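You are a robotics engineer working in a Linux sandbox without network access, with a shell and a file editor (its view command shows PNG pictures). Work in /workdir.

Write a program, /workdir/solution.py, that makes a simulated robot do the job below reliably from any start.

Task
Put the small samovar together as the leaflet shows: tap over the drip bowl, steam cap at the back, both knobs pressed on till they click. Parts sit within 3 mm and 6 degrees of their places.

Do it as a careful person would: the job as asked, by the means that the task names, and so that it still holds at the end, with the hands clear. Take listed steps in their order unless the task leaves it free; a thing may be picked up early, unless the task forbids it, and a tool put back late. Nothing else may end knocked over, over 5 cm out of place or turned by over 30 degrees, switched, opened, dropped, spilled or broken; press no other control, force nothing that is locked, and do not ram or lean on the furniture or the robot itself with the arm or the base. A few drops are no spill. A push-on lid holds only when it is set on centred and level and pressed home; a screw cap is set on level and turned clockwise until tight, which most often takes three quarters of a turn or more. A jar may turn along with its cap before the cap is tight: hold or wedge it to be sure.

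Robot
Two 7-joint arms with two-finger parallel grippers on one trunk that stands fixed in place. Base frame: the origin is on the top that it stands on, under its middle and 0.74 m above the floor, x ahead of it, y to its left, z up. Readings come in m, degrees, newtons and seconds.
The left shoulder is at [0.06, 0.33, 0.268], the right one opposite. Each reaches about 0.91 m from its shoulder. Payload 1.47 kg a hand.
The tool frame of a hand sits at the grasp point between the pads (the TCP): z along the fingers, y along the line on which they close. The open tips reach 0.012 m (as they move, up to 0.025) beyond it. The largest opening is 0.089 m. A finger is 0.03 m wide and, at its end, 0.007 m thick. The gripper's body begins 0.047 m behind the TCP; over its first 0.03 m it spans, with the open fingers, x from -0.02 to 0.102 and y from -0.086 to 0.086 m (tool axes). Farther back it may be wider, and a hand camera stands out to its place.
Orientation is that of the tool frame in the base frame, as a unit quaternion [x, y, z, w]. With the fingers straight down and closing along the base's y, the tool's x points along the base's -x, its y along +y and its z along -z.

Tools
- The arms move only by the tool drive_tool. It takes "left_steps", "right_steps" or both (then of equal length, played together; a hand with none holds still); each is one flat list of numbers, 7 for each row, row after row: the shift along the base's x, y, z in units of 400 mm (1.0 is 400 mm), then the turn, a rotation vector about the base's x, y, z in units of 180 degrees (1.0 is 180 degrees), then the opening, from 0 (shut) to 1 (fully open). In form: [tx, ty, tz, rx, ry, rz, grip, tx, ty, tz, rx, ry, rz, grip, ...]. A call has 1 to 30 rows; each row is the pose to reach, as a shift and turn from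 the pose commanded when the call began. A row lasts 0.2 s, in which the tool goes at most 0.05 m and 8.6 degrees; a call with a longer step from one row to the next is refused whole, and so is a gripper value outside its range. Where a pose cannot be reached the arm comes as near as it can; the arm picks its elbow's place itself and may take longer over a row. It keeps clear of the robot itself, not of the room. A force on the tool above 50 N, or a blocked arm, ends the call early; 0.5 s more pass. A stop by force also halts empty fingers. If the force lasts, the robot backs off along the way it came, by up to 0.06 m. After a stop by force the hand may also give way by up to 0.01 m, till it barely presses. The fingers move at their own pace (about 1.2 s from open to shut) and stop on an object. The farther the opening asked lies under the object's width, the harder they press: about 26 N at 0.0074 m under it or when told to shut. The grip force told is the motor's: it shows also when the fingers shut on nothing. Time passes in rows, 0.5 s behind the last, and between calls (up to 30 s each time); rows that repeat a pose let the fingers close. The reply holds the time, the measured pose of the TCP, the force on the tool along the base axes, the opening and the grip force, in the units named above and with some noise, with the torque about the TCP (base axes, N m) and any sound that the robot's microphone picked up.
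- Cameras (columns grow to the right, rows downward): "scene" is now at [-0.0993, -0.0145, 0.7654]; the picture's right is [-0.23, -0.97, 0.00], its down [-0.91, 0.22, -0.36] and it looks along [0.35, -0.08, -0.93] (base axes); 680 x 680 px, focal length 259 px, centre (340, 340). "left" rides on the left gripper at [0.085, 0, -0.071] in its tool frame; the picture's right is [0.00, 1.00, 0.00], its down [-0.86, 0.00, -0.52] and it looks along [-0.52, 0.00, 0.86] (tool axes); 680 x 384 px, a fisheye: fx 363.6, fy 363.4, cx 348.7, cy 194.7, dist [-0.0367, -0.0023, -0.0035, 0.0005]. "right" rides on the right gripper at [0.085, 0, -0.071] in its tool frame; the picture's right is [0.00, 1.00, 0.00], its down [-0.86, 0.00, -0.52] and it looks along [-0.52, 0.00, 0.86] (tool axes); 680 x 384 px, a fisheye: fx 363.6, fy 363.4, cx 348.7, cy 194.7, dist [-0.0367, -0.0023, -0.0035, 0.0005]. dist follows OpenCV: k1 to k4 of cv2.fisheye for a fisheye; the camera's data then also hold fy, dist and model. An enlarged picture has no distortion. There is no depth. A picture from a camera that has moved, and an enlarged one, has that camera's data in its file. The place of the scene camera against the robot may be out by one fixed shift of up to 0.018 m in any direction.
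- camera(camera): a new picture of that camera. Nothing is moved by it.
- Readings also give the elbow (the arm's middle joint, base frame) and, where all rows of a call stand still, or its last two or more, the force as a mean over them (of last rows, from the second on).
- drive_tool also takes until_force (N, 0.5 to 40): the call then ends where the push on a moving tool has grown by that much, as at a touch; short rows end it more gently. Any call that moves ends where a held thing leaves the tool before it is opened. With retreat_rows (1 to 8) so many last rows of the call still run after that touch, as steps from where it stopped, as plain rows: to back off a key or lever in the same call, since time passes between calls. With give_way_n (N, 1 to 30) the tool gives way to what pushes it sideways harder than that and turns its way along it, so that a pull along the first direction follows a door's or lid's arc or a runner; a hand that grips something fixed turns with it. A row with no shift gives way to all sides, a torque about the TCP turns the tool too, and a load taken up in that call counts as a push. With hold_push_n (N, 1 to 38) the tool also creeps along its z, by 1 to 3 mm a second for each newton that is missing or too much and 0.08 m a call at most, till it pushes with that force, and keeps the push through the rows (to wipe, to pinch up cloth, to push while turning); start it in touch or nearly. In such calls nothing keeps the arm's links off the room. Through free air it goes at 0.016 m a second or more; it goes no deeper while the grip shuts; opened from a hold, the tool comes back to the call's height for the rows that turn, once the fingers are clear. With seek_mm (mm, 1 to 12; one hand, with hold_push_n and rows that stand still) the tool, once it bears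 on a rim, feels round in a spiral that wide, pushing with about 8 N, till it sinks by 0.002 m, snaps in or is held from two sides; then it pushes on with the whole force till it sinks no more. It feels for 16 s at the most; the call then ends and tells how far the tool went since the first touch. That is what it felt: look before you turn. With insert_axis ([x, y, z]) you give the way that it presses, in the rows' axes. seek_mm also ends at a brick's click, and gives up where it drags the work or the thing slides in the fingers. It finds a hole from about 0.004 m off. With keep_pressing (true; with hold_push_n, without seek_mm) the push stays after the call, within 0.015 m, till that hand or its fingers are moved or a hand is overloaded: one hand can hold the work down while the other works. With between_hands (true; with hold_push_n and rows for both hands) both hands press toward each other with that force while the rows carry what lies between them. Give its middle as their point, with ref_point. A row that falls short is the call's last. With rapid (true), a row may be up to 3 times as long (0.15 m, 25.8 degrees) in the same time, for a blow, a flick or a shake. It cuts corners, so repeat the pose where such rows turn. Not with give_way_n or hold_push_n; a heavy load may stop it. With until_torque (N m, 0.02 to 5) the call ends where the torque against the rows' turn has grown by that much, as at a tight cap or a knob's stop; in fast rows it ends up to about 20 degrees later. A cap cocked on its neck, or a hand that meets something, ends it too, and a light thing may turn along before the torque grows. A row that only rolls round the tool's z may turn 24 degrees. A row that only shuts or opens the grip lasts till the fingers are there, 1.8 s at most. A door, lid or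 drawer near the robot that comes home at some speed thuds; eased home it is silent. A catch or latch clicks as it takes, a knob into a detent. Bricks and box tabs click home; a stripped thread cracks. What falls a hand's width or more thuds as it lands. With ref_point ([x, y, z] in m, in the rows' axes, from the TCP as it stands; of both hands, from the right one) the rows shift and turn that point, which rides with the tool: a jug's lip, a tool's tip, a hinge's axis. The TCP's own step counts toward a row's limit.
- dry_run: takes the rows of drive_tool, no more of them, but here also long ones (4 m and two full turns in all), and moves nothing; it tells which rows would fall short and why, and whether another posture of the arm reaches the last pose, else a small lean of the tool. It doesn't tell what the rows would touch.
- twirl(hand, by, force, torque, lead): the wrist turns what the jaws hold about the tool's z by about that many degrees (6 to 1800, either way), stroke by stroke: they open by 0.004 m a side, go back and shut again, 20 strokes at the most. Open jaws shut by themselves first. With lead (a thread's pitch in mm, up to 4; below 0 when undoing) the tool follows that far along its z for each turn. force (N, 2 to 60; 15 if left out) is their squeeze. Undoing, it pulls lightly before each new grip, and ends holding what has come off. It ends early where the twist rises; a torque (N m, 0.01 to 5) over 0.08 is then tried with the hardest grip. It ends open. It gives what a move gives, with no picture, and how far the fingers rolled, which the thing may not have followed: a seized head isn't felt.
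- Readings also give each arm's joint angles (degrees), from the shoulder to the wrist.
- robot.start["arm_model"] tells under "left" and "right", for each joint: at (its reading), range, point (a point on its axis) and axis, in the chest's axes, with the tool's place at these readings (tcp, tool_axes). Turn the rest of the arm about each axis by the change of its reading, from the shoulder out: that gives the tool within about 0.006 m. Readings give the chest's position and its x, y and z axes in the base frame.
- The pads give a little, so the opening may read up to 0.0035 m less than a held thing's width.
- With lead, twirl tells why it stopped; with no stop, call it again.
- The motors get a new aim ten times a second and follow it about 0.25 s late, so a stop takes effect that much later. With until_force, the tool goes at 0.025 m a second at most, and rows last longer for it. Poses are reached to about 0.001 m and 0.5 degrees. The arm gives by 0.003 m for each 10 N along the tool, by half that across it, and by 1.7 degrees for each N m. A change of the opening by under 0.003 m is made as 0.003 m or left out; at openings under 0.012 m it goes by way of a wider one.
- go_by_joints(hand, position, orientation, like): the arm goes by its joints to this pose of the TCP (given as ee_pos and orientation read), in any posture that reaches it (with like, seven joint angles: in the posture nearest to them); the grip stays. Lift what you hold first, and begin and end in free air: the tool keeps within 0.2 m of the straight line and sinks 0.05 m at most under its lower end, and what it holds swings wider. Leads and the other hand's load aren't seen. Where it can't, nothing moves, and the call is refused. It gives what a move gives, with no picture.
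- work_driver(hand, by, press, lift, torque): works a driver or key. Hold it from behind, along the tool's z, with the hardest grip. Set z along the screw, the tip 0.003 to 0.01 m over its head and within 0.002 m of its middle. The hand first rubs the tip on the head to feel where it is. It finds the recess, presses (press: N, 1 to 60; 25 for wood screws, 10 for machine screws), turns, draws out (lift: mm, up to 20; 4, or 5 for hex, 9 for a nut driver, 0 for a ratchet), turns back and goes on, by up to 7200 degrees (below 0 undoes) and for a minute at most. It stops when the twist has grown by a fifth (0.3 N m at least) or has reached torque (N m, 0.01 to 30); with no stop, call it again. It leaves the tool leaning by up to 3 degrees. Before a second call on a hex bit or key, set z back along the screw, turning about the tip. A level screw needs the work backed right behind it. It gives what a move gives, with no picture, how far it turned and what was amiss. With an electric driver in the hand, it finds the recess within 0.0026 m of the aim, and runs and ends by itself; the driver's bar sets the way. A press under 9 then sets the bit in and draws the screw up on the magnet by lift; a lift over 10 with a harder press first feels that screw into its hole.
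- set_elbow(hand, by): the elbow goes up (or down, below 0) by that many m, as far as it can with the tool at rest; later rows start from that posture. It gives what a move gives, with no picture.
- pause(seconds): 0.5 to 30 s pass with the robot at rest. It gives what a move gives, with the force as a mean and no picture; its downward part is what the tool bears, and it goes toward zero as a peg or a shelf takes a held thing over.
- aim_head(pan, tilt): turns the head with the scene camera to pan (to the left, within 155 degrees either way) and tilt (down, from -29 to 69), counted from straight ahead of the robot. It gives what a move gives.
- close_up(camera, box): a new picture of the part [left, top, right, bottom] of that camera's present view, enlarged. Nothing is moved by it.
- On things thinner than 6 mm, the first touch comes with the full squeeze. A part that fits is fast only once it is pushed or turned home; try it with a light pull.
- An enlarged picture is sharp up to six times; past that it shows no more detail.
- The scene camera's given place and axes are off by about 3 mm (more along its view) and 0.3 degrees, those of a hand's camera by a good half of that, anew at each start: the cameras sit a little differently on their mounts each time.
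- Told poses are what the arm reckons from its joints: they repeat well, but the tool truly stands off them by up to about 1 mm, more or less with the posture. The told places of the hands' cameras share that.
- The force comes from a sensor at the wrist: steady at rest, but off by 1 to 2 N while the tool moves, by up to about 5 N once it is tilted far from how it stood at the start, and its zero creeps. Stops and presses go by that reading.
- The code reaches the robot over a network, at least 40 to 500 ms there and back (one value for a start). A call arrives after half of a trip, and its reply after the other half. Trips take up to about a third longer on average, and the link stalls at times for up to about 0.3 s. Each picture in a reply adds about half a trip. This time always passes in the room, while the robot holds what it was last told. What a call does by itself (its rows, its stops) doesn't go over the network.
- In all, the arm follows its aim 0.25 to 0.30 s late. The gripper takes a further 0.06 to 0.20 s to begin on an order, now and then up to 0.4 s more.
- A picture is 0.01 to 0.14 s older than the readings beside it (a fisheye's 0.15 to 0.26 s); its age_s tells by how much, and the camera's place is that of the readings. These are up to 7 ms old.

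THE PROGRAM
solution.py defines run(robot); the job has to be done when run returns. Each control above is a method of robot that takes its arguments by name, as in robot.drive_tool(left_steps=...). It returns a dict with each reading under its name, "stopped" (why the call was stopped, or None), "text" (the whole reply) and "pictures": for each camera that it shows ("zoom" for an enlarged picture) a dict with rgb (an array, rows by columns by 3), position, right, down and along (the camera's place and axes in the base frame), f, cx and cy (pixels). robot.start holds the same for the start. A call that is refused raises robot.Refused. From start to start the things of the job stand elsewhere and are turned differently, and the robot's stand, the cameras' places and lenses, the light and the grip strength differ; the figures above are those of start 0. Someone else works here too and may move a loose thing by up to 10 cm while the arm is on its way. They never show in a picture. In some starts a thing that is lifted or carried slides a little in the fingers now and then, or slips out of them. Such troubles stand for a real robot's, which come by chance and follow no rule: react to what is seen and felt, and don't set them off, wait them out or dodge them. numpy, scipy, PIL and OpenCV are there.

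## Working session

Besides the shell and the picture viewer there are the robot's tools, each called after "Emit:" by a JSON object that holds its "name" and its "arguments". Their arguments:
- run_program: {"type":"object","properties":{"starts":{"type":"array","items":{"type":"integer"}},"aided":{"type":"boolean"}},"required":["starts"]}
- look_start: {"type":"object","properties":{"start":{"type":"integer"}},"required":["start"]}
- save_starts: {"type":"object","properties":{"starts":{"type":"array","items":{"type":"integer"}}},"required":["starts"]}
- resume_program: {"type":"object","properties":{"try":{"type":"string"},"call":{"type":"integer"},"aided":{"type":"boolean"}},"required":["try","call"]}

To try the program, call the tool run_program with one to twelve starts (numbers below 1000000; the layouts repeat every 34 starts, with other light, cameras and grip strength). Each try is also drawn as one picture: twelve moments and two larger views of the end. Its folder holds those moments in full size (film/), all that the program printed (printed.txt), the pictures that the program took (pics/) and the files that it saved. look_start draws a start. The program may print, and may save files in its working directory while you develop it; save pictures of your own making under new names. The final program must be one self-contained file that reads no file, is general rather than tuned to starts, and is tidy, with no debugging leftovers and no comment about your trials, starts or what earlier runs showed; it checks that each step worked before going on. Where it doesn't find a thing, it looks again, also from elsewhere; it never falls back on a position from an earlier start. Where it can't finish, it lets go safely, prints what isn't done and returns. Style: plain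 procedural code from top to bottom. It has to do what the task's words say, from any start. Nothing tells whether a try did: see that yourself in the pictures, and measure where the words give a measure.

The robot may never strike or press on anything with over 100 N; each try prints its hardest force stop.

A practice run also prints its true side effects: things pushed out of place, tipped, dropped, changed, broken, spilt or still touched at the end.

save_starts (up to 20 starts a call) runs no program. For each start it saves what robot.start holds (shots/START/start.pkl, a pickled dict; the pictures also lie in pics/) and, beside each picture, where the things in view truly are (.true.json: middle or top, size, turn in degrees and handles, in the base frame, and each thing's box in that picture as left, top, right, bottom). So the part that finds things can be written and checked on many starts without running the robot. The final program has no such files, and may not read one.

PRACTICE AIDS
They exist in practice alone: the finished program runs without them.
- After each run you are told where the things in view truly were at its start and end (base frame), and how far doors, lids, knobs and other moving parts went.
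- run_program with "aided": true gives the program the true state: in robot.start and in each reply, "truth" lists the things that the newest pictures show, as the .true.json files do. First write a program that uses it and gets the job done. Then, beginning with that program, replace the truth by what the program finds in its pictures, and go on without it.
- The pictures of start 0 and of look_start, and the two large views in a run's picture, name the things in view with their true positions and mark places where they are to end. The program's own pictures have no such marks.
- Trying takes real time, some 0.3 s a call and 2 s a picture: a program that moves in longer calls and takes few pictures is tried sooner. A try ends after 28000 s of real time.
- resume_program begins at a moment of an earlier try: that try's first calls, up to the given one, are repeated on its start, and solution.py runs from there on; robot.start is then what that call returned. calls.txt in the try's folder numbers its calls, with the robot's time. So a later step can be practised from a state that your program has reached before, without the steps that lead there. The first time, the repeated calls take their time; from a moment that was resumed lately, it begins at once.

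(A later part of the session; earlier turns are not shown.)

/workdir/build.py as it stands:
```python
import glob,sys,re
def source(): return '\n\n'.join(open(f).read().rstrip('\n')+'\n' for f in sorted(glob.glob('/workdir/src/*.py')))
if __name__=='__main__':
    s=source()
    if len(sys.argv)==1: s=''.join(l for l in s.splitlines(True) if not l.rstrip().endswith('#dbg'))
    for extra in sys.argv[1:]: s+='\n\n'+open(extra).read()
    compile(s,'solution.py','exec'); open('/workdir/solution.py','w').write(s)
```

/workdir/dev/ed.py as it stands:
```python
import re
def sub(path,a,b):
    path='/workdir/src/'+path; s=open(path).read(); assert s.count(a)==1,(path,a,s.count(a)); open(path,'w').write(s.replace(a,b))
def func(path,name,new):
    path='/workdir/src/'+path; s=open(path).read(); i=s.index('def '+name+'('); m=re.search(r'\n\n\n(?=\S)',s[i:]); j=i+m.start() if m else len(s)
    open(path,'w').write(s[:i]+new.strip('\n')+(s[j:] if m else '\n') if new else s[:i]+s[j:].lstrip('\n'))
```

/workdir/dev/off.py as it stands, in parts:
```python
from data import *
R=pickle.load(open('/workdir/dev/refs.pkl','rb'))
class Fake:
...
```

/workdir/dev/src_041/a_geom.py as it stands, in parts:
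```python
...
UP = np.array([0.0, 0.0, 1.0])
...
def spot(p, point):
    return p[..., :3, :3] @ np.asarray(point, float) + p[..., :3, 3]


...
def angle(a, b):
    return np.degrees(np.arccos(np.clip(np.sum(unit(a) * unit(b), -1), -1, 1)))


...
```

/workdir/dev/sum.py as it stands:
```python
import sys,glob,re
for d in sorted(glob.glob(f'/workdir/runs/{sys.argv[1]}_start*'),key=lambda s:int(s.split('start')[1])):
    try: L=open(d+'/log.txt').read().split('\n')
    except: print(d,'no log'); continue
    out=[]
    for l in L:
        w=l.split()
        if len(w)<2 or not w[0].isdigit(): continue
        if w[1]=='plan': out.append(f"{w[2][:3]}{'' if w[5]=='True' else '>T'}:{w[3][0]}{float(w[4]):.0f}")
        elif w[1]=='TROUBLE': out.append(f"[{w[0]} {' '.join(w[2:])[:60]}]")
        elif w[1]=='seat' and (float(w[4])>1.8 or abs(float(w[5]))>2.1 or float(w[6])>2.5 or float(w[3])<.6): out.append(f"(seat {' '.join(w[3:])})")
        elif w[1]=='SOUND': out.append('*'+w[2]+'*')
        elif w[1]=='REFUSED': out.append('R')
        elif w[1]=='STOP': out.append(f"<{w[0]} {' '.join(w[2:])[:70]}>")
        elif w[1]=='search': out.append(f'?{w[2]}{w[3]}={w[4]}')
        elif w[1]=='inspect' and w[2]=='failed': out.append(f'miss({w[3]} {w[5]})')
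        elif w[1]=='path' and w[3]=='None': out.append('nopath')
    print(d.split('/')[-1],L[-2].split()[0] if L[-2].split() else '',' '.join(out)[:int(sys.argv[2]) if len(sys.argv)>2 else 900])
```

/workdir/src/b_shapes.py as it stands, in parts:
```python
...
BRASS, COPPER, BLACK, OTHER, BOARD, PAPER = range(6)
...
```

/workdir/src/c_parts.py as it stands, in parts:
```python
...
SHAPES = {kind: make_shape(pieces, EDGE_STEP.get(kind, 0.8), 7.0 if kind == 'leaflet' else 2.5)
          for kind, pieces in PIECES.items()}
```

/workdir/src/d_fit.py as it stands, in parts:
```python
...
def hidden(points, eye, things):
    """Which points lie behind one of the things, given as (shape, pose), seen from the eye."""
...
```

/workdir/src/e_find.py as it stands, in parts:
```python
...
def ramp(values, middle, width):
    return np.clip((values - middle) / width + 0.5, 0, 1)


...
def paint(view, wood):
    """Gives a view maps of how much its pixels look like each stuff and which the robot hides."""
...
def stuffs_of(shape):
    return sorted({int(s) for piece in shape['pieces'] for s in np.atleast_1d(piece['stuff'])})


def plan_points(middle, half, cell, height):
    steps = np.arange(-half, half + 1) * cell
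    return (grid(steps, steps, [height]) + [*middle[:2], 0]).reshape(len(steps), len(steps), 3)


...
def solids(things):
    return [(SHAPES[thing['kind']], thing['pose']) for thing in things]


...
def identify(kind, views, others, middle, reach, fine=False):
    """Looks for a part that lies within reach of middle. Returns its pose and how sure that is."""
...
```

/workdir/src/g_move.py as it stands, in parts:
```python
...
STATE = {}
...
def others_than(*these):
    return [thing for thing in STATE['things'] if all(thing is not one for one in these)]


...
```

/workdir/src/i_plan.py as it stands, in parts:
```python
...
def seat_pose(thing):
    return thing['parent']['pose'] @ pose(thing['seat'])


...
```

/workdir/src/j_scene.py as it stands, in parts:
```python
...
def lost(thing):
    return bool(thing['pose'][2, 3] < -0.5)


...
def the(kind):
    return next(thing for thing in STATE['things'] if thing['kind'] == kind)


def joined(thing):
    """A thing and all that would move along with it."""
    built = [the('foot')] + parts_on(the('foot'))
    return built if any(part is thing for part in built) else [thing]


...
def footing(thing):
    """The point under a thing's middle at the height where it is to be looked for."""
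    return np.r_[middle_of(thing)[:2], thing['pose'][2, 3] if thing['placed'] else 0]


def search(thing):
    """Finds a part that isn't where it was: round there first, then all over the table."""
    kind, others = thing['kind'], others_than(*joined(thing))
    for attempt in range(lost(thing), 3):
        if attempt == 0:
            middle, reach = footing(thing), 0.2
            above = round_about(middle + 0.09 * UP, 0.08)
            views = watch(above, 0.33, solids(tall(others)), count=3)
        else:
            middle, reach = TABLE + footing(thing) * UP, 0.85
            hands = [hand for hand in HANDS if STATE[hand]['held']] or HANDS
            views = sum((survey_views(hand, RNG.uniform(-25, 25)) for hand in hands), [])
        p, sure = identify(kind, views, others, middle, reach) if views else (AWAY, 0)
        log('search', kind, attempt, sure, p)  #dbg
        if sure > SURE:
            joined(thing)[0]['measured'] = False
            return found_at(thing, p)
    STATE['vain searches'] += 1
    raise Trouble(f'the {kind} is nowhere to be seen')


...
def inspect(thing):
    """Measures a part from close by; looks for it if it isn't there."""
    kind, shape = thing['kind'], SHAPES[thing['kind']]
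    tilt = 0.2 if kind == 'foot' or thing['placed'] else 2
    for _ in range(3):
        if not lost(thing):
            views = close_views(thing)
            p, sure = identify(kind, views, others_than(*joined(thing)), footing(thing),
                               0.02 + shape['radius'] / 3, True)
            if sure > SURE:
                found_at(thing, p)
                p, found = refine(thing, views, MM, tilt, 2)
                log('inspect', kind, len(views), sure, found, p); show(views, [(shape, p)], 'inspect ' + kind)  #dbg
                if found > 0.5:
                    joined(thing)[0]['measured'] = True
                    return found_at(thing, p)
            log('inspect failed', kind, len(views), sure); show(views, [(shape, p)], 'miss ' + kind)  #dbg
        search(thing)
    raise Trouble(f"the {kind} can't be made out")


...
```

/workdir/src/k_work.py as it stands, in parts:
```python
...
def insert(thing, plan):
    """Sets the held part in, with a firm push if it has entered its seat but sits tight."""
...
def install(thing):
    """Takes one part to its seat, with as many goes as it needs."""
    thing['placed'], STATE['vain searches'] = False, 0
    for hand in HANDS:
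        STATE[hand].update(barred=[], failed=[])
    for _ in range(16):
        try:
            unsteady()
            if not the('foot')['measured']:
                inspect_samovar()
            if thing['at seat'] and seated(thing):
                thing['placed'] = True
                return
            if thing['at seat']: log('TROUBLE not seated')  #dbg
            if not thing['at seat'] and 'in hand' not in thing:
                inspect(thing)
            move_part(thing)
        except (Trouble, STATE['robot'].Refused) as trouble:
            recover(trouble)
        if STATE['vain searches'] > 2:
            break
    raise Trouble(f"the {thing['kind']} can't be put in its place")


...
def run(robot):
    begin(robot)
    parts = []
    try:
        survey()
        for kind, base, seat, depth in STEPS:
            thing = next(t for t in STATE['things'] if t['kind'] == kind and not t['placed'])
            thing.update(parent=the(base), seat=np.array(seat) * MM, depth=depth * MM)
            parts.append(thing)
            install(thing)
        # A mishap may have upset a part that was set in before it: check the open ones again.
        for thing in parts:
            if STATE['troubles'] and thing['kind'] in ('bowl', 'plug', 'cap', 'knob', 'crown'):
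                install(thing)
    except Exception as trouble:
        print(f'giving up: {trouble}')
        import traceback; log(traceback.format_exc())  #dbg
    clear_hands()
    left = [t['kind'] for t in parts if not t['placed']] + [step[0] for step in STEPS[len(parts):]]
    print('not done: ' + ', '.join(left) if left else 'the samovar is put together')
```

Emit:
{"name": "run_program", "arguments": {"starts": [1,2,7,8,11,12,28,30]}}

```text
start 1: the program ran to its end; ended at 1197 s after 916 calls; force stops 0; side effects: none; picture: runs/043_start1/film.png
truly, at the start (base frame, m): samovar foot middle [0.322, -0.208, 0.03], turned 132.0 degrees; samovar tank middle [0.462, 0.144, 0.089], turned -28.0 degrees; drip bowl middle [0.236, 0.219, 0.024], turned -89.0 degrees; fire grate middle [0.269, 0.132, 0.026], turned 35.0 degrees; tap plug middle [0.312, -0.61, 0.036], turned 69.0 degrees; samovar cover middle [0.435, -0.478, 0.024], turned -90.0 degrees; steam cap middle [0.263, -0.583, 0.021], turned 24.0 degrees; samovar crown middle [0.229, -0.431, 0.029], turned 146.0 degrees; flue damper middle [0.199, -0.599, 0.024], turned 119.0 degrees; cover knob middle [0.371, -0.385, 0.014], turned 67.0 degrees; cover knob middle [0.27, -0.537, 0.019], turned 56.0 degrees; samovar leaflet middle [0.629, -0.255, 0.133], turned -90.0 degrees; samovar tank board middle [0.354, 0.119, 0.011], turned -95.0 degrees
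truly, at the end (base frame, m): samovar foot middle [0.322, -0.208, 0.03], turned 132.0 degrees; samovar tank middle [0.318, -0.211, 0.128], turned 133.0 degrees; drip bowl middle [0.372, -0.163, 0.022], turned -65.0 degrees; tap plug middle [0.362, -0.17, 0.109], turned -47.0 degrees; samovar cover middle [0.3, -0.228, 0.168], turned 133.0 degrees; steam cap middle [0.289, -0.267, 0.177], turned 76.0 degrees; samovar crown middle [0.229, -0.431, 0.029], turned 146.0 degrees; flue damper middle [0.199, -0.599, 0.024], turned 119.0 degrees; cover knob middle [0.371, -0.385, 0.014], turned 67.0 degrees; cover knob middle [0.268, -0.535, 0.019], turned 134.0 degrees
the plug was DROPPED
the cap was DROPPED
the cap is nowhere to be seen
the cap is nowhere to be seen
the cap is nowhere to be seen
giving up: the cap can't be put in its place
not done: cap, knob, knob, crown, damper

start 2: the program ran to its end; ended at 2906 s after 1683 calls; force stops 0; side effects: none; picture: runs/043_start2/film.png
truly, at the start (base frame, m): samovar foot middle [0.388, -0.168, 0.03], turned -177.0 degrees; samovar tank middle [0.382, 0.233, 0.089], turned 86.0 degrees; drip bowl middle [0.229, 0.204, 0.024], turned -125.0 degrees; fire grate middle [0.225, -0.024, 0.026], turned -143.0 degrees; tap plug middle [0.505, -0.642, 0.036], turned 101.0 degrees; samovar cover middle [0.419, -0.396, 0.022], turned 80.0 degrees; steam cap middle [0.228, -0.541, 0.021], turned -62.0 degrees; samovar crown middle [0.394, -0.521, 0.029], turned 48.0 degrees; flue damper middle [0.224, -0.614, 0.029], turned -57.0 degrees; cover knob middle [0.29, -0.455, 0.018], turned 79.0 degrees; cover knob middle [0.289, -0.527, 0.018], turned 55.0 degrees; samovar leaflet middle [0.628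, -0.215, 0.133], turned -90.0 degrees; samovar tank board middle [0.34, 0.111, 0.011], turned -83.0 degrees; samovar parts board middle [0.361, -0.537, 0.015], turned -92.0 degrees
truly, at the end (base frame, m): samovar foot middle [0.388, -0.168, 0.03], turned -177.0 degrees; samovar tank middle [0.388, -0.174, 0.128], turned -177.0 degrees; drip bowl middle [0.402, -0.101, 0.027], turned -161.0 degrees; tap plug middle [0.385, -0.114, 0.109], turned 3.0 degrees; samovar cover middle [0.39, -0.198, 0.168], turned -177.0 degrees; steam cap middle [0.378, -0.238, 0.177], turned 11.0 degrees; samovar crown middle [0.394, -0.521, 0.029], turned 48.0 degrees; flue damper middle [0.224, -0.614, 0.029], turned -57.0 degrees; cover knob middle [0.29, -0.455, 0.018], turned 79.0 degrees; cover knob middle [0.289, -0.527, 0.018], turned 55.0 degrees
the plug was DROPPED
the cap was DROPPED
the cap is nowhere to be seen
the cap can't be made out
the cap is nowhere to be seen
the cap can't be made out
the cap can't be made out
the cap can't be made out
the cap is nowhere to be seen
giving up: the cap can't be put in its place
not done: cap, knob, knob, crown, damper

start 7: the program ran to its end; ended at 1023 s after 765 calls; force stops 0; side effects: none; picture: runs/043_start7/film.png
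truly, at the start (base frame, m): samovar foot middle [0.427, -0.255, 0.03], turned 2.0 degrees; samovar tank middle [0.397, 0.214, 0.089], turned -136.0 degrees; drip bowl middle [0.234, 0.128, 0.024], turned -12.0 degrees; fire grate middle [0.424, 0.004, 0.026], turned -129.0 degrees; tap plug middle [0.466, -0.567, 0.036], turned -84.0 degrees; samovar cover middle [0.433, -0.481, 0.024], turned -92.0 degrees; steam cap middle [0.272, -0.635, 0.021], turned -6.0 degrees; samovar crown middle [0.241, -0.483, 0.029], turned 30.0 degrees; flue damper middle [0.219, -0.587, 0.029], turned -43.0 degrees; cover knob middle [0.276, -0.391, 0.019], turned -71.0 degrees; cover knob middle [0.356, -0.437, 0.019], turned 83.0 degrees; samovar leaflet middle [0.632, -0.238, 0.133], turned -90.0 degrees; samovar tank board middle [0.356, 0.096, 0.011], turned -88.0 degrees
truly, at the end (base frame, m): samovar foot middle [0.427, -0.255, 0.03], turned 2.0 degrees; samovar tank middle [0.427, -0.249, 0.128], turned 3.0 degrees; drip bowl middle [0.429, -0.323, 0.022], turned -165.0 degrees; tap plug middle [0.43, -0.309, 0.109], turned 3.0 degrees; samovar cover middle [0.427, -0.224, 0.168], turned 3.0 degrees; steam cap middle [0.453, -0.184, 0.177], turned -151.0 degrees; samovar crown middle [0.241, -0.483, 0.029], turned 30.0 degrees; flue damper middle [0.219, -0.587, 0.029], turned -43.0 degrees; cover knob middle [0.275, -0.392, 0.019], turned -141.0 degrees; cover knob middle [0.359, -0.437, 0.019], turned 4.0 degrees
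the bowl has shifted in the fingers
the cover slipped out
the cap was DROPPED
the cap is nowhere to be seen
the cap is nowhere to be seen
the cap is nowhere to be seen
giving up: the cap can't be put in its place
not done: cap, knob, knob, crown, damper

start 8: the program ran to its end; ended at 2501 s after 1721 calls; force stops 0; side effects: none; picture: runs/043_start8/film.png
truly, at the start (base frame, m): samovar foot middle [0.239, -0.205, 0.03], turned -1.0 degrees; samovar tank middle [0.349, 0.172, 0.089], turned 127.0 degrees; drip bowl middle [0.137, 0.236, 0.021], turned 100.0 degrees; fire grate middle [0.136, 0.085, 0.026], turned 66.0 degrees; tap plug middle [0.237, -0.575, 0.036], turned -150.0 degrees; samovar cover middle [0.302, -0.401, 0.024], turned 10.0 degrees; steam cap middle [0.324, -0.613, 0.021], turned 81.0 degrees; samovar crown middle [0.127, -0.507, 0.029], turned 47.0 degrees; flue damper middle [0.423, -0.557, 0.025], turned -117.0 degrees; cover knob middle [0.185, -0.42, 0.019], turned 101.0 degrees; cover knob middle [0.248, -0.534, 0.019], turned -162.0 degrees; samovar leaflet middle [0.528, -0.225, 0.133], turned -91.0 degrees; samovar tank board middle [0.26, 0.095, 0.011], turned -90.0 degrees
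truly, at the end (base frame, m): samovar foot middle [0.239, -0.205, 0.03], turned -1.0 degrees; samovar tank middle [0.239, -0.199, 0.128], turned -3.0 degrees; drip bowl middle [0.238, -0.27, 0.022], turned -56.0 degrees; tap plug middle [0.235, -0.258, 0.109], turned 176.0 degrees; samovar cover middle [0.24, -0.174, 0.168], turned -3.0 degrees; steam cap middle [0.243, -0.132, 0.177], turned 136.0 degrees; samovar crown middle [0.24, -0.174, 0.202], turned -44.0 degrees; flue damper middle [0.24, -0.175, 0.22], turned -34.0 degrees; cover knob middle [0.283, -0.177, 0.178], turned 59.0 degrees; cover knob middle [0.197, -0.172, 0.178], turned 168.0 degrees; samovar parts board middle [0.26, -0.524, 0.015], turned -90.0 degrees
the cap was DROPPED
the knob was DROPPED
the crown was DROPPED
the damper was DROPPED
there is no way to take the damper
there is no way to take the damper
there is no way to take the damper
there is no way to take the damper
there is no way to take the damper
there is no way to take the damper
there is no way to take the damper
there is no way to take the damper
there is no way to take the damper
there is no way to take the damper
there is no way to take the damper
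there is no way to take the damper
there is no way to take the damper
the damper isn't where it was
giving up: the damper can't be put in its place
not done: damper

start 11: the program ran to its end; ended at 1181 s after 789 calls; force stops 0; side effects: none; picture: runs/043_start11/film.png
truly, at the start (base frame, m): samovar foot middle [0.268, 0.117, 0.03], turned -66.0 degrees; samovar tank middle [0.445, 0.51, 0.089], turned -117.0 degrees; drip bowl middle [0.258, 0.482, 0.024], turned 169.0 degrees; fire grate middle [0.224, 0.326, 0.026], turned 142.0 degrees; tap plug middle [0.486, -0.33, 0.027], turned 60.0 degrees; samovar cover middle [0.421, -0.172, 0.024], turned 13.0 degrees; steam cap middle [0.221, -0.376, 0.009], turned 178.0 degrees; samovar crown middle [0.216, -0.136, 0.029], turned 6.0 degrees; flue damper middle [0.374, -0.322, 0.029], turned -165.0 degrees; cover knob middle [0.31, -0.167, 0.019], turned 120.0 degrees; cover knob middle [0.255, -0.268, 0.019], turned -153.0 degrees; samovar leaflet middle [0.608, 0.045, 0.133], turned -90.0 degrees; samovar parts board middle [0.33, -0.235, 0.015], turned -93.0 degrees; samovar tank board middle [0.352, 0.436, 0.011], turned -88.0 degrees
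truly, at the end (base frame, m): samovar foot middle [0.268, 0.117, 0.03], turned -66.0 degrees; samovar tank middle [0.273, 0.119, 0.128], turned -66.0 degrees; drip bowl middle [0.208, 0.088, 0.022], turned 103.0 degrees; tap plug middle [0.219, 0.094, 0.109], turned 114.0 degrees; samovar cover middle [0.295, 0.13, 0.168], turned -66.0 degrees; steam cap middle [0.344, 0.125, 0.177], turned 173.0 degrees; samovar crown middle [0.216, -0.136, 0.029], turned 6.0 degrees; flue damper middle [0.374, -0.322, 0.029], turned -165.0 degrees; cover knob middle [0.309, -0.168, 0.018], turned -170.0 degrees; cover knob middle [0.257, -0.27, 0.019], turned -74.0 degrees
the cap was DROPPED
the cap is nowhere to be seen
the cap is nowhere to be seen
the cap is nowhere to be seen
giving up: the cap can't be put in its place
not done: cap, knob, knob, crown, damper

start 12: the program ran to its end; ended at 931 s after 709 calls; force stops 0; side effects: none; picture: runs/043_start12/film.png
truly, at the start (base frame, m): samovar foot middle [0.377, -0.225, 0.03], turned -10.0 degrees; samovar tank middle [0.384, 0.141, 0.089], turned 22.0 degrees; drip bowl middle [0.24, 0.138, 0.024], turned -172.0 degrees; fire grate middle [0.2, -0.003, 0.025], turned -135.0 degrees; tap plug middle [0.419, -0.613, 0.036], turned -86.0 degrees; samovar cover middle [0.435, -0.421, 0.024], turned -98.0 degrees; steam cap middle [0.248, -0.634, 0.021], turned -50.0 degrees; samovar crown middle [0.249, -0.512, 0.029], turned -55.0 degrees; flue damper middle [0.343, -0.521, 0.029], turned -178.0 degrees; cover knob middle [0.171, -0.383, 0.009], turned 63.0 degrees; cover knob middle [0.333, -0.465, 0.019], turned 57.0 degrees; samovar leaflet middle [0.628, -0.215, 0.133], turned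 -90.0 degrees; samovar tank board middle [0.349, 0.093, 0.011], turned -85.0 degrees
truly, at the end (base frame, m): samovar foot middle [0.377, -0.225, 0.03], turned -10.0 degrees; samovar tank middle [0.379, -0.22, 0.128], turned -10.0 degrees; drip bowl middle [0.367, -0.291, 0.022], turned 70.0 degrees; tap plug middle [0.368, -0.298, 0.03], turned -158.0 degrees; samovar cover middle [0.435, -0.421, 0.024], turned -98.0 degrees; steam cap middle [0.248, -0.634, 0.021], turned -50.0 degrees; samovar crown middle [0.249, -0.512, 0.029], turned -55.0 degrees; flue damper middle [0.343, -0.521, 0.029], turned -178.0 degrees; cover knob middle [0.171, -0.383, 0.009], turned 63.0 degrees; cover knob middle [0.331, -0.463, 0.019], turned 135.0 degrees
the grate was DROPPED
the plug was DROPPED
the plug is nowhere to be seen
the plug is nowhere to be seen
the plug is nowhere to be seen
giving up: the plug can't be put in its place
not done: plug, cover, cap, knob, knob, crown, damper

start 28: the program ran to its end; ended at 1357 s after 995 calls; force stops 0; side effects: none; picture: runs/043_start28/film.png
truly, at the start (base frame, m): samovar foot middle [0.3, 0.11, 0.03], turned 19.0 degrees; samovar tank middle [0.458, 0.432, 0.089], turned -103.0 degrees; drip bowl middle [0.23, 0.424, 0.024], turned 57.0 degrees; fire grate middle [0.208, 0.323, 0.026], turned 129.0 degrees; tap plug middle [0.263, -0.266, 0.036], turned -76.0 degrees; samovar cover middle [0.477, -0.203, 0.024], turned -97.0 degrees; steam cap middle [0.308, -0.27, 0.021], turned 150.0 degrees; samovar crown middle [0.29, -0.365, 0.027], turned -175.0 degrees; flue damper middle [0.527, -0.304, 0.024], turned -172.0 degrees; cover knob middle [0.387, -0.223, 0.018], turned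 -7.0 degrees; cover knob middle [0.347, -0.249, 0.019], turned -164.0 degrees; samovar leaflet middle [0.628, 0.085, 0.133], turned -90.0 degrees; samovar parts board middle [0.36, -0.225, 0.015], turned -90.0 degrees; samovar tank board middle [0.344, 0.41, 0.011], turned -88.0 degrees
truly, at the end (base frame, m): samovar foot middle [0.3, 0.11, 0.03], turned 19.0 degrees; samovar tank middle [0.298, 0.115, 0.128], turned 19.0 degrees; drip bowl middle [0.324, 0.051, 0.026], turned 65.0 degrees; tap plug middle [0.317, 0.059, 0.109], turned -161.0 degrees; samovar cover middle [0.29, 0.139, 0.168], turned 19.0 degrees; steam cap middle [0.311, 0.181, 0.177], turned 96.0 degrees; samovar crown middle [0.29, -0.365, 0.027], turned -175.0 degrees; flue damper middle [0.527, -0.304, 0.024], turned -172.0 degrees; cover knob middle [0.387, -0.223, 0.018], turned -7.0 degrees; cover knob middle [0.347, -0.249, 0.019], turned -164.0 degrees
the grate was DROPPED
the plug was DROPPED
the cap was DROPPED
the cap is nowhere to be seen
the cap is nowhere to be seen
the cap is nowhere to be seen
giving up: the cap can't be put in its place
not done: cap, knob, knob, crown, damper

start 30: the program ran to its end; ended at 1225 s after 795 calls; force stops 0; side effects: none; picture: runs/043_start30/film.png
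truly, at the start (base frame, m): samovar foot middle [0.293, -0.151, 0.03], turned 145.0 degrees; samovar tank middle [0.32, 0.247, 0.089], turned -56.0 degrees; drip bowl middle [0.162, 0.168, 0.024], turned -82.0 degrees; fire grate middle [0.195, 0.026, 0.026], turned 168.0 degrees; tap plug middle [0.26, -0.566, 0.036], turned 157.0 degrees; samovar cover middle [0.368, -0.428, 0.024], turned -18.0 degrees; steam cap middle [0.186, -0.487, 0.021], turned 50.0 degrees; samovar crown middle [0.172, -0.375, 0.029], turned 71.0 degrees; flue damper middle [0.38, -0.544, 0.029], turned -94.0 degrees; cover knob middle [0.268, -0.378, 0.019], turned -64.0 degrees; cover knob middle [0.254, -0.462, 0.019], turned 81.0 degrees; samovar leaflet middle [0.578, -0.165, 0.133], turned -90.0 degrees; samovar tank board middle [0.311, 0.145, 0.011], turned -89.0 degrees
truly, at the end (base frame, m): samovar foot middle [0.293, -0.151, 0.03], turned 145.0 degrees; samovar tank middle [0.289, -0.156, 0.128], turned 145.0 degrees; drip bowl middle [0.331, -0.096, 0.022], turned -147.0 degrees; tap plug middle [0.324, -0.107, 0.109], turned -34.0 degrees; samovar cover middle [0.275, -0.176, 0.168], turned 145.0 degrees; steam cap middle [0.236, -0.187, 0.177], turned 156.0 degrees; samovar crown middle [0.172, -0.375, 0.029], turned 71.0 degrees; flue damper middle [0.38, -0.544, 0.029], turned -94.0 degrees; cover knob middle [0.269, -0.377, 0.018], turned 6.0 degrees; cover knob middle [0.252, -0.462, 0.019], turned 159.0 degrees
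the cap was DROPPED
the cap is nowhere to be seen
the cap is nowhere to be seen
the cap is nowhere to be seen
giving up: the cap can't be put in its place
not done: cap, knob, knob, crown, damper
```

```bash
cd /workdir && python build.py && wc -l solution.py && grep -c 'dbg\|FAULT\|DROPPED' solution.py; python dev/sum.py 043 1100; ls runs/043_*/lost*.pkl | wc -l
```

```text
2294 solution.py
0
043_start1  gra:r1 bow:l2 tan:l1 plu>T:r1 plu:l4 *thud* [480 the plug was DROPPED] miss(plug 0.09) ?plug0=0.86 plu>T:r11 plu:l4 cov:r1 cap:r1 [829 the cap was DROPPED] miss(cap 0) ?cap0=0.26 ?cap1=0.40 ?cap2=0.38 [956 the cap is nowhere to be seen] miss(cap 0) ?cap0=0.26 ?cap1=0.37 ?cap2=0.30 [1071 the cap is nowhere to be seen] miss(cap 0) ?cap0=0.24 ?cap1=0.30 ?cap2=0.40 [1190 the cap is nowhere to be seen]
043_start2  gra:r0 bow:r1 tan:l1 plu>T:r1 plu:l3 *thud* [616 the plug was DROPPED] miss(plug 0.24) ?plug0=0.84 plu>T:l12 plu:l3 cov:r1 cap:r1 [1105 the cap was DROPPED] miss(cap 0) ?cap0=0.66 miss(cap 0.17) ?cap0=0.54 ?cap1=0.54 ?cap2=0.54 [1331 the cap is nowhere to be seen] miss(cap 0.17) ?cap0=0.55 ?cap1=0.56 miss(cap 0.14) ?cap0=0.59 miss(cap 0.16) ?cap0=0.62 [1536 the cap can't be made out] miss(cap 0.15) ?cap0=0.54 ?cap1=0.58 miss(cap 0) ?cap0=0.59 miss(cap 0.14) ?cap0=0.55 ?cap1=0.48 ?cap2=0.45 [1840 the cap is nowhere to be seen] miss(cap 0.14) ?cap0=0.62 miss(cap 0.18) ?cap0=0.59 miss(cap 0.17) ?cap0=0.53 ?cap1=0.59 [2039 the cap can't be made out] miss(cap 0.19) ?cap0=0.57 miss(cap 0) ?cap0=0.55 ?cap1=0.55 ?cap2=0.57 miss(cap 0.20) ?cap0=0.61 [2301 the cap can't be made out] miss(cap 0.16) ?cap0=0.59 miss(cap 0.14) ?cap0=0.52 ?cap1=0.57 miss(cap 0.17) ?cap0=0.57 [2511 the cap can't be made out] miss(cap 0.14) ?cap0=0.55 ?cap1=0.50 ?cap2=0.56 miss(cap 0.19) ?cap0=0.57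 miss(cap 0.14) ?cap0=0.54 ?cap1=0.54 ?cap2=0.51 [2896 the cap is nowhere to be seen]
043_start7  gra:r0 bow:r0 <214 stopped in row 1 (right hand): the held thing left the tool; the comma> [215 the bowl has shifted in the fingers] tan:r1 plu:r3 cov:r0 [477 the cover slipped out] cov:r0 cap:r1 [605 the cap was DROPPED] miss(cap 0) ?cap0=0.18 ?cap1=0.38 ?cap2=0.41 [744 the cap is nowhere to be seen] miss(cap 0.06) ?cap0=0.18 ?cap1=0.41 ?cap2=0.40 [881 the cap is nowhere to be seen] miss(cap 0) ?cap0=0.18 ?cap1=0.28 ?cap2=0.41 [1016 the cap is nowhere to be seen]
043_start8  gra:l1 bow>T:r5 bow:r2 tan:l1 plu:r4 cov:r1 cap:r1 *thud* [681 the cap was DROPPED] miss(cap 0.16) R nopath R <723 : 0.1> R nopath ?cap0=0.77 cap>T:l8 cap:l1 kno>T:r8 kno:r0 *thud* [1034 the knob was DROPPED] miss(knob 0) ?knob0=0.81 kno>T:l12 kno>T:l5 kno:l0 *snap* kno>T:r7 kno>T:r5 kno:l1 *snap* (seat 0.81 1.24 0.63 4.23 0) cro:r2 *thud* [1640 the crown was DROPPED] miss(crown 0.21) ?crown0=0 ?crown1=0.70 cro:r1 dam:r1 *thud* [1878 the damper was DROPPED] miss(damper 0) ?damper0=0.81 [1943 there is no way to take the damper] [1968 there is no way to take the damper] [1994 there is no way to take the damper] [2020 there is no way to take the damper] [2044 there is no way to take the damper] [2068 there is no way to take the damper] [2091 there is no way to take the damper] miss(damper 0.46) ?damper0=0.80 [2142 there is no way to take the damper] miss(damper 0.48) ?damper0=0.82 [2194 there is no way to take the damper] [2218 there is no way to take the damper] miss(damper 0.45) ?damper0=0.82 [2271 there is no way to take the damper] miss(damper 0.47) ?damper0=0.82 miss(damper 0.46) ?
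043_start11  gra:l2 bow:l1 tan:l0 plu:r3 cov:r0 cap>T:r8 cap:r1 [735 the cap was DROPPED] miss(cap 0) ?cap0=0.23 ?cap1=0.25 ?cap2=0.32 [876 the cap is nowhere to be seen] miss(cap 0) ?cap0=0.22 ?cap1=0.40 ?cap2=0.33 [1024 the cap is nowhere to be seen] miss(cap 0) ?cap0=0.22 ?cap1=0.35 ?cap2=0.32 [1173 the cap is nowhere to be seen]
043_start12  gra:r1 [154 the grate was DROPPED] miss(grate 0) ?grate0=0.86 gra>T:r11 gra:r0 bow:r0 tan:r1 plu:r3 *thud* [519 the plug was DROPPED] miss(plug 0.30) ?plug0=0.25 ?plug1=0.41 ?plug2=0.40 [668 the plug is nowhere to be seen] miss(plug 0.25) ?plug0=0.28 ?plug1=0.40 ?plug2=0.40 [798 the plug is nowhere to be seen] miss(plug 0.25) ?plug0=0.30 ?plug1=0.37 ?plug2=0.37 [924 the plug is nowhere to be seen]
043_start28  gra:l3 [167 the grate was DROPPED] miss(grate 0) R ?grate0=0.85 gra>T:r10 gra:l0 bow:l2 tan:l0 plu:r3 *thud* [548 the plug was DROPPED] miss(plug 0) ?plug0=0.83 plu>T:r10 plu>T:l12 plu:r3 cov:r0 cap:r1 [986 the cap was DROPPED] miss(cap 0) ?cap0=0.09 ?cap1=0.37 ?cap2=0.31 [1109 the cap is nowhere to be seen] miss(cap 0) ?cap0=0.10 ?cap1=0.32 ?cap2=0.29 [1228 the cap is nowhere to be seen] miss(cap 0) ?cap0=0.07 ?cap1=0.32 ?cap2=0.27 [1348 the cap is nowhere to be seen]
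043_start30  gra:r1 bow:r1 tan:l0 plu>T:r1 plu:l4 cov:r1 cap:r2 [709 the cap was DROPPED] miss(cap 0) ?cap0=0.14 ?cap1=0.39 ?cap2=0.39 [866 the cap is nowhere to be seen] miss(cap 0) ?cap0=0.11 ?cap1=0.41 ?cap2=0.41 [1034 the cap is nowhere to be seen] miss(cap 0) ?cap0=0.09 ?cap1=0.41 ?cap2=0.41 [1218 the cap is nowhere to be seen]
48
```

```bash
cd /workdir && grep -n -A28 'FAULT drop damper' runs/043_start8/log.txt | cut -c1-150; tail -12 runs/043_start8/log.txt | cut -c1-150; cat dev/vs.py; ls runs/043_start8 | grep damper | head -50 | tr '\n' ' '
```

```text
316:1875 FAULT drop damper [-12.98 -25 0.00]
317-1878   SOUND thud
318-1878 TROUBLE the damper was DROPPED
319-1898 inspect failed damper 2 0
320-1925 search damper 0 0.81 [0.1531 -0.3332 0.0169 t75.8 y-4.1]
321-1943 inspect damper 2 0.72 0.83 [0.1536 -0.3332 0.0173 t75.0 y-1.7]
322-1943 TROUBLE there is no way to take the damper
323-1968 inspect damper 2 0.73 0.86 [0.1536 -0.3333 0.0173 t75.1 y-9.4]
324-1968 TROUBLE there is no way to take the damper
325-1994 inspect damper 2 0.72 0.85 [0.1538 -0.3336 0.0172 t75.0 y-1.7]
326-1994 TROUBLE there is no way to take the damper
327-2020 inspect damper 2 0.73 0.85 [0.1540 -0.3337 0.0171 t75.1 y-1.6]
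328-2020 TROUBLE there is no way to take the damper
329-2044 inspect damper 2 0.70 0.80 [0.1542 -0.3338 0.0172 t75.2 y-1.5]
330-2044 TROUBLE there is no way to take the damper
331-2068 inspect damper 2 0.73 0.85 [0.1546 -0.3341 0.0173 t75.0 y-1.7]
332-2068 TROUBLE there is no way to take the damper
333-2091 inspect damper 2 0.77 0.82 [0.1549 -0.3344 0.0175 t75.0 y-1.6]
334-2091 TROUBLE there is no way to take the damper
335-2113 inspect failed damper 2 0.46
336-2129 search damper 0 0.80 [0.1546 -0.3345 0.0162 t74.9 y-4.1]
337-2142 inspect damper 2 0.78 0.83 [0.1554 -0.3349 0.0173 t75.0 y-1.6]
338-2142 TROUBLE there is no way to take the damper
339-2164 inspect failed damper 2 0.48
340-2180 search damper 0 0.82 [0.1554 -0.3348 0.0160 t76.0 y-20.0]
341-2194 inspect damper 2 0.78 0.83 [0.1560 -0.3355 0.0173 t75.1 y-1.8]
342-2194 TROUBLE there is no way to take the damper
343-2218 inspect damper 2 0.77 0.82 [0.1563 -0.3358 0.0174 t75.0 y-1.6]
344-2218 TROUBLE there is no way to take the damper
2488 target 0.75 [0.12 0.21 0.00]
2492 inserted 0 0 [0.13 0.17 0.29] [0.20 -0.40 0.00]
2492 held 0.93 [0.02 0.13 0.74] [-0.05 0.23 0.00]
2492 height -0.01
2495 Traceback (most recent call last):
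  File "solution.py", line 2320, in run
    install(thing)
    ~~~~~~~^^^^^^^
  File "solution.py", line 2283, in install
    raise Trouble(f"the {thing['kind']} can't be put in its place")
<run_path>.Trouble: the damper can't be put in its place

import sys,glob,cv2,numpy as np,os
run=sorted(glob.glob(f'/workdir/runs/*{sys.argv[1]}'))[-1]; fs=sorted(glob.glob(run+'/v[0-9]*.jpg')); sel=[]
for a in sys.argv[2:]:
    if a[0].isdigit():
        lo,_,hi=a.partition('-'); sel+=[f for f in fs if int(lo)<=int(os.path.basename(f)[1:4])<=int(hi or lo)]
    else: sel+=[f for f in fs if a in os.path.basename(f)]
ims=[cv2.imread(f) for f in sel or fs][:20]; n=3 if len(ims)<=6 else 4 if len(ims)<=16 else 5; S=480 if n==3 else 360 if n==4 else 300
ims=[cv2.resize(i,None,fx=S/480,fy=S/480,interpolation=cv2.INTER_AREA) for i in ims]; h=max(i.shape[0] for i in ims)
ims=[np.pad(i,((0,h-i.shape[0]),(0,S-i.shape[1]),(0,0))) for i in ims]; n=min(n,len(ims))
while len(ims)%n: ims.append(ims[0]*0)
cv2.imwrite('/tmp/a.png',np.vstack([np.hstack(ims[i:i+n]) for i in range(0,len(ims),n)]))
v104_inspect_damper.jpg v105_inspect_damper.jpg v106_pick_damper.jpg v107_miss_damper.jpg v108_miss_damper.jpg v109_inspect_damper.jpg v110_inspect_damper.jpg v111_inspect_damper.jpg v112_inspect_damper.jpg v113_inspect_damper.jpg v114_inspect_damper.jpg v115_inspect_damper.jpg v116_inspect_damper.jpg v117_inspect_damper.jpg v118_inspect_damper.jpg v119_inspect_damper.jpg v120_inspect_damper.jpg v121_inspect_damper.jpg v122_inspect_damper.jpg v123_miss_damper.jpg v124_miss_damper.jpg v125_inspect_damper.jpg v126_inspect_damper.jpg v127_miss_damper.jpg v128_miss_damper.jpg v129_inspect_damper.jpg v130_inspect_damper.jpg v131_inspect_damper.jpg v132_inspect_damper.jpg v133_miss_damper.jpg v134_miss_damper.jpg v135_inspect_damper.jpg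 v136_inspect_damper.jpg v137_miss_damper.jpg v138_miss_damper.jpg v139_miss_damper.jpg v140_miss_damper.jpg v141_inspect_damper.jpg v142_inspect_damper.jpg v143_inspect_damper.jpg v144_inspect_damper.jpg v145_inspect_damper.jpg v146_inspect_damper.jpg v147_pick_damper.jpg v148_miss_damper.jpg v149_miss_damper.jpg v150_inspect_damper.jpg v151_inspect_damper.jpg v152_pick_damper.jpg v153_over_damper.jpg 
```

```bash
cd /workdir && cat > /tmp/e.py <<'EOF'
import sys; sys.path.insert(0,'/workdir/dev')
from ed import *
sub('e_find.py','''def plan_points(''','''def against_brass(view, shape, backdrop, level):
    """A view in which brass counts as background, and the backdrop hides only above a level."""
    eye, ways = view['camera'][:3, 3], view['rays'].reshape(-1, 3)
    ends = eye + ways * (level - eye[2]) / np.minimum(ways[:, 2:], -0.1)
    maps = [ramp(likeness, 0.675, 0.65) for likeness in view['stuff']]
    maps[OTHER] = np.max([maps[stuff] for stuff in stuffs_of(shape)], 0)
    return dict(view, stuff=maps, hides=view['hides'] + backdrop,
                robot=view['robot'] | hidden(ends, eye, backdrop))


def plan_points(''')
EOF
python /tmp/e.py; cat dev/lib.py; cat > dev/lost.py <<'EOF'
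from lib import *
import glob,time
def load(f):
    D=pickle.load(open(f,'rb')); V=[]
    for v in D['views']:
        v['image']=cv2.GaussianBlur(v['rgb'].astype(np.float32),(0,0),0.9); v['hides']=[(SHAPES['finger'],p) for p in v['hides']]; V.append(paint(v,D['wood']))
    STATE['things']=D['things']; return D,V
if __name__=='__main__':
  for f in sorted(glob.glob(f'/workdir/runs/{sys.argv[1]}/lost[{sys.argv[2]}].pkl')):
    D,V=load(f); line=f"{f[14:]} {D['kind']} r{D['reach']:.2f} n{len(V)}"
    for kind in [D['kind']]+sys.argv[3:]:
        if kind not in('cap','knob','damper','bowl','grate') or not the('cover')['placed']: continue
        t=next(t for t in STATE['things'] if t['kind']==D['kind'] and not t['placed']); seat=seat_pose(t)[:3,3]; s=SHAPES[kind]
        built=[b for b in joined(the('foot')) if BRASS in stuffs_of(SHAPES[b['kind']])]
        W=[against_brass(v,s,solids(built),seat[2]+s['middle'][2]) for v in V]
        p,sure=identify(kind,W,others_than(t,*built),seat,0.1,D['reach']<.1)
        line+=f" | {kind} {sure:.2f} {spot(p,s['middle']).round(3)} t{angle(p[:3,2],UP):.0f}"
    print(line,flush=True)
EOF
cd dev; export OMP_NUM_THREADS=1 OPENBLAS_NUM_THREADS=1; timeout 550 python lost.py '043_*' 246 knob
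```

```text
import glob as _g,pickle,json,time,sys,os
for _f in sorted(_g.glob('/workdir/src/*.py')): exec(compile(open(_f).read(),_f,'exec'))
np.set_printoptions(precision=4,suppress=True,linewidth=200)
KIND={'samovar foot':'foot','samovar tank':'tank','drip bowl':'bowl','fire grate':'grate','tap plug':'plug','samovar cover':'cover','steam cap':'cap','samovar crown':'crown','flue damper':'damper','cover knob':'knob'}
def draw(view,things,im=None,colour=(0,255,0),gamma=0.7,scale=1):
    if im is None:
        im=(255*(view['rgb'][:,:,::-1]/255.)**gamma).astype(np.uint8); im=cv2.resize(im,None,fx=scale,fy=scale,interpolation=cv2.INTER_AREA if scale<1 else cv2.INTER_CUBIC)
    eye=view['camera'][:3,3]
    for k,(s,p) in enumerate(things):
        P=carry(p,outline(s,spot(inv(p),eye))[0]); P=P[~hidden(P,eye,view['hides']+things[:k]+things[k+1:])]
        for u in (project(view,P)+0.5)*scale-0.5:
            x,y=int(round(u[0])),int(round(u[1]))
            if 0<=x<im.shape[1] and 0<=y<im.shape[0]: im[y,x:x+2]=colour
    return im
def tile(ims,n,out='/tmp/a.png',size=None):
    if size: ims=[cv2.resize(i,None,fx=size/max(i.shape[:2]),fy=size/max(i.shape[:2]),interpolation=cv2.INTER_AREA) for i in ims]
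    h=max(i.shape[0] for i in ims); w=max(i.shape[1] for i in ims)
    ims=[np.pad(i,((0,h-i.shape[0]),(0,w-i.shape[1]),(0,0))) for i in ims]
    while len(ims)%n: ims.append(ims[0]*0)
    cv2.imwrite(out,np.vstack([np.hstack(ims[i:i+n]) for i in range(0,len(ims),n)]))
def label(im,t): cv2.putText(im,t,(3,14),0,0.45,(255,0,255),1); return im
def log(*a): pass
def show(*a): pass
043_start1/lost2.pkl cap r0.02 n2 | cap 0.00 [0.    0.    0.012] t0 | knob 0.00 [0.    0.    0.012] t0
043_start1/lost4.pkl cap r0.02 n2 | cap 0.00 [0.    0.    0.012] t0 | knob 0.00 [0.    0.    0.012] t0
043_start1/lost6.pkl cap r0.02 n2 | cap 0.00 [0.    0.    0.012] t0 | knob 0.00 [0.    0.    0.012] t0
043_start11/lost2.pkl cap r0.20 n3 | cap 0.83 [0.344 0.125 0.176] t3 | knob 0.28 [0.291 0.205 0.186] t163
043_start11/lost4.pkl cap r0.20 n3 | cap 0.82 [0.344 0.125 0.177] t1 | knob 0.29 [0.291 0.203 0.186] t163
043_start11/lost6.pkl cap r0.20 n3 | cap 0.83 [0.344 0.125 0.177] t2 | knob 0.29 [0.291 0.204 0.186] t162
043_start12/lost2.pkl plug r0.03 n2
043_start12/lost4.pkl plug r0.03 n2
043_start12/lost6.pkl plug r0.03 n2
043_start2/lost2.pkl cap r0.02 n2 | cap 0.00 [0.    0.    0.012] t0 | knob 0.00 [0.    0.    0.012] t0
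043_start2/lost4.pkl cap r0.20 n3 | cap 0.84 [ 0.378 -0.239  0.177] t2 | knob 0.37 [ 0.46  -0.262  0.186] t12
043_start2/lost6.pkl cap r0.20 n3 | cap 0.82 [ 0.378 -0.238  0.177] t4 | knob 0.36 [ 0.461 -0.279  0.177] t11
043_start28/lost2.pkl plug r0.03 n2
043_start28/lost4.pkl cap r0.20 n3 | cap 0.82 [0.311 0.181 0.176] t2 | knob 0.00 [0.    0.    0.012] t0
043_start28/lost6.pkl cap r0.20 n3 | cap 0.81 [0.311 0.181 0.176] t2 | knob 0.00 [0.    0.    0.012] t0
043_start30/lost2.pkl cap r0.20 n3 | cap 0.78 [ 0.235 -0.187  0.176] t2 | knob 0.35 [ 0.316 -0.234  0.176] t152
043_start30/lost4.pkl cap r0.20 n3 | cap 0.76 [ 0.235 -0.187  0.176] t3 | knob 0.39 [ 0.317 -0.233  0.175] t154
043_start30/lost6.pkl cap r0.20 n3 | cap 0.77 [ 0.235 -0.187  0.176] t2 | knob 0.37 [ 0.316 -0.234  0.176] t152
043_start7/lost2.pkl cap r0.20 n3 | cap 0.85 [ 0.453 -0.184  0.177] t1 | knob 0.34 [ 0.509 -0.208  0.18 ] t42
043_start7/lost4.pkl cap r0.20 n3 | cap 0.85 [ 0.453 -0.184  0.177] t2 | knob 0.33 [ 0.511 -0.207  0.178] t37
043_start7/lost6.pkl cap r0.20 n3 | cap 0.85 [ 0.453 -0.184  0.177] t0 | knob 0.33 [ 0.512 -0.207  0.178] t43
043_start8/lost2.pkl knob r0.02 n2 | knob 0.00 [0.    0.    0.012] t0 | knob 0.00 [0.    0.    0.012] t0
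043_start8/lost4.pkl crown r0.20 n3 | knob 0.29 [ 0.157 -0.143  0.196] t135
043_start8/lost6.pkl damper r0.03 n2 | damper 0.00 [0.   0.   0.02] t0 | knob 0.00 [0.    0.    0.012] t0
```

```bash
cd /workdir && cat > /tmp/e.py <<'EOF'
import sys; sys.path.insert(0,'/workdir/dev')
from ed import *
sub('j_scene.py','''def search(thing):''','''def locate(thing, views, middle, reach, fine=False):
    """Looks for a part round middle and, after a mishap, also on the samovar round its seat."""
    kind, shape, others = thing['kind'], SHAPES[thing['kind']], others_than(*joined(thing))
    finds = [identify(kind, views, others, middle, reach, fine)]
    if STATE['troubles'] and 'seat' in thing and BRASS not in stuffs_of(shape):
        seat = seat_pose(thing)[:3, 3]
        brass = [part for part in joined(the('foot')) if BRASS in stuffs_of(SHAPES[part['kind']])]
        views = [against_brass(view, shape, solids(brass), seat[2] + shape['middle'][2])
                 for view in views]
        finds.append(identify(kind, views, others_than(thing, *brass), seat, 0.1, fine))
    return max(finds, key=lambda find: find[1])


def search(thing):''')
sub('j_scene.py',"p, sure = identify(kind, views, others, middle, reach) if views","p, sure = locate(thing, views, middle, reach) if views")
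sub('j_scene.py',"""            p, sure = identify(kind, views, others_than(*joined(thing)), footing(thing),
                               0.02 + shape['radius'] / 3, True)
""","""            p, sure = locate(thing, views, footing(thing), 0.02 + shape['radius'] / 3, True)
""")
sub('k_work.py',"""    thing['placed'], STATE['vain searches'] = False, 0
""","""    thing['placed'], STATE['troubles'], STATE['vain searches'] = False, 0, 0
""")
sub('k_work.py',"for _ in range(16):","for _ in range(20):")
sub('k_work.py',"""        # A mishap may have upset a part that was set in before it: check the open ones again.
        for thing in parts:
            if STATE['troubles'] and thing['kind'] in ('bowl', 'plug', 'cap', 'knob', 'crown'):
                install(thing)
""","""            if STATE['troubles']:
                # A mishap may have upset a part that was set in before: check the open ones again.
                for earlier in parts[:-1]:
                    if earlier['kind'] in ('bowl', 'plug', 'cap', 'knob', 'crown'):
                        install(earlier)
""")
EOF
python /tmp/e.py; python build.py dev/x_dbg.py dev/x_drop.py
```

```text
(no output)
```

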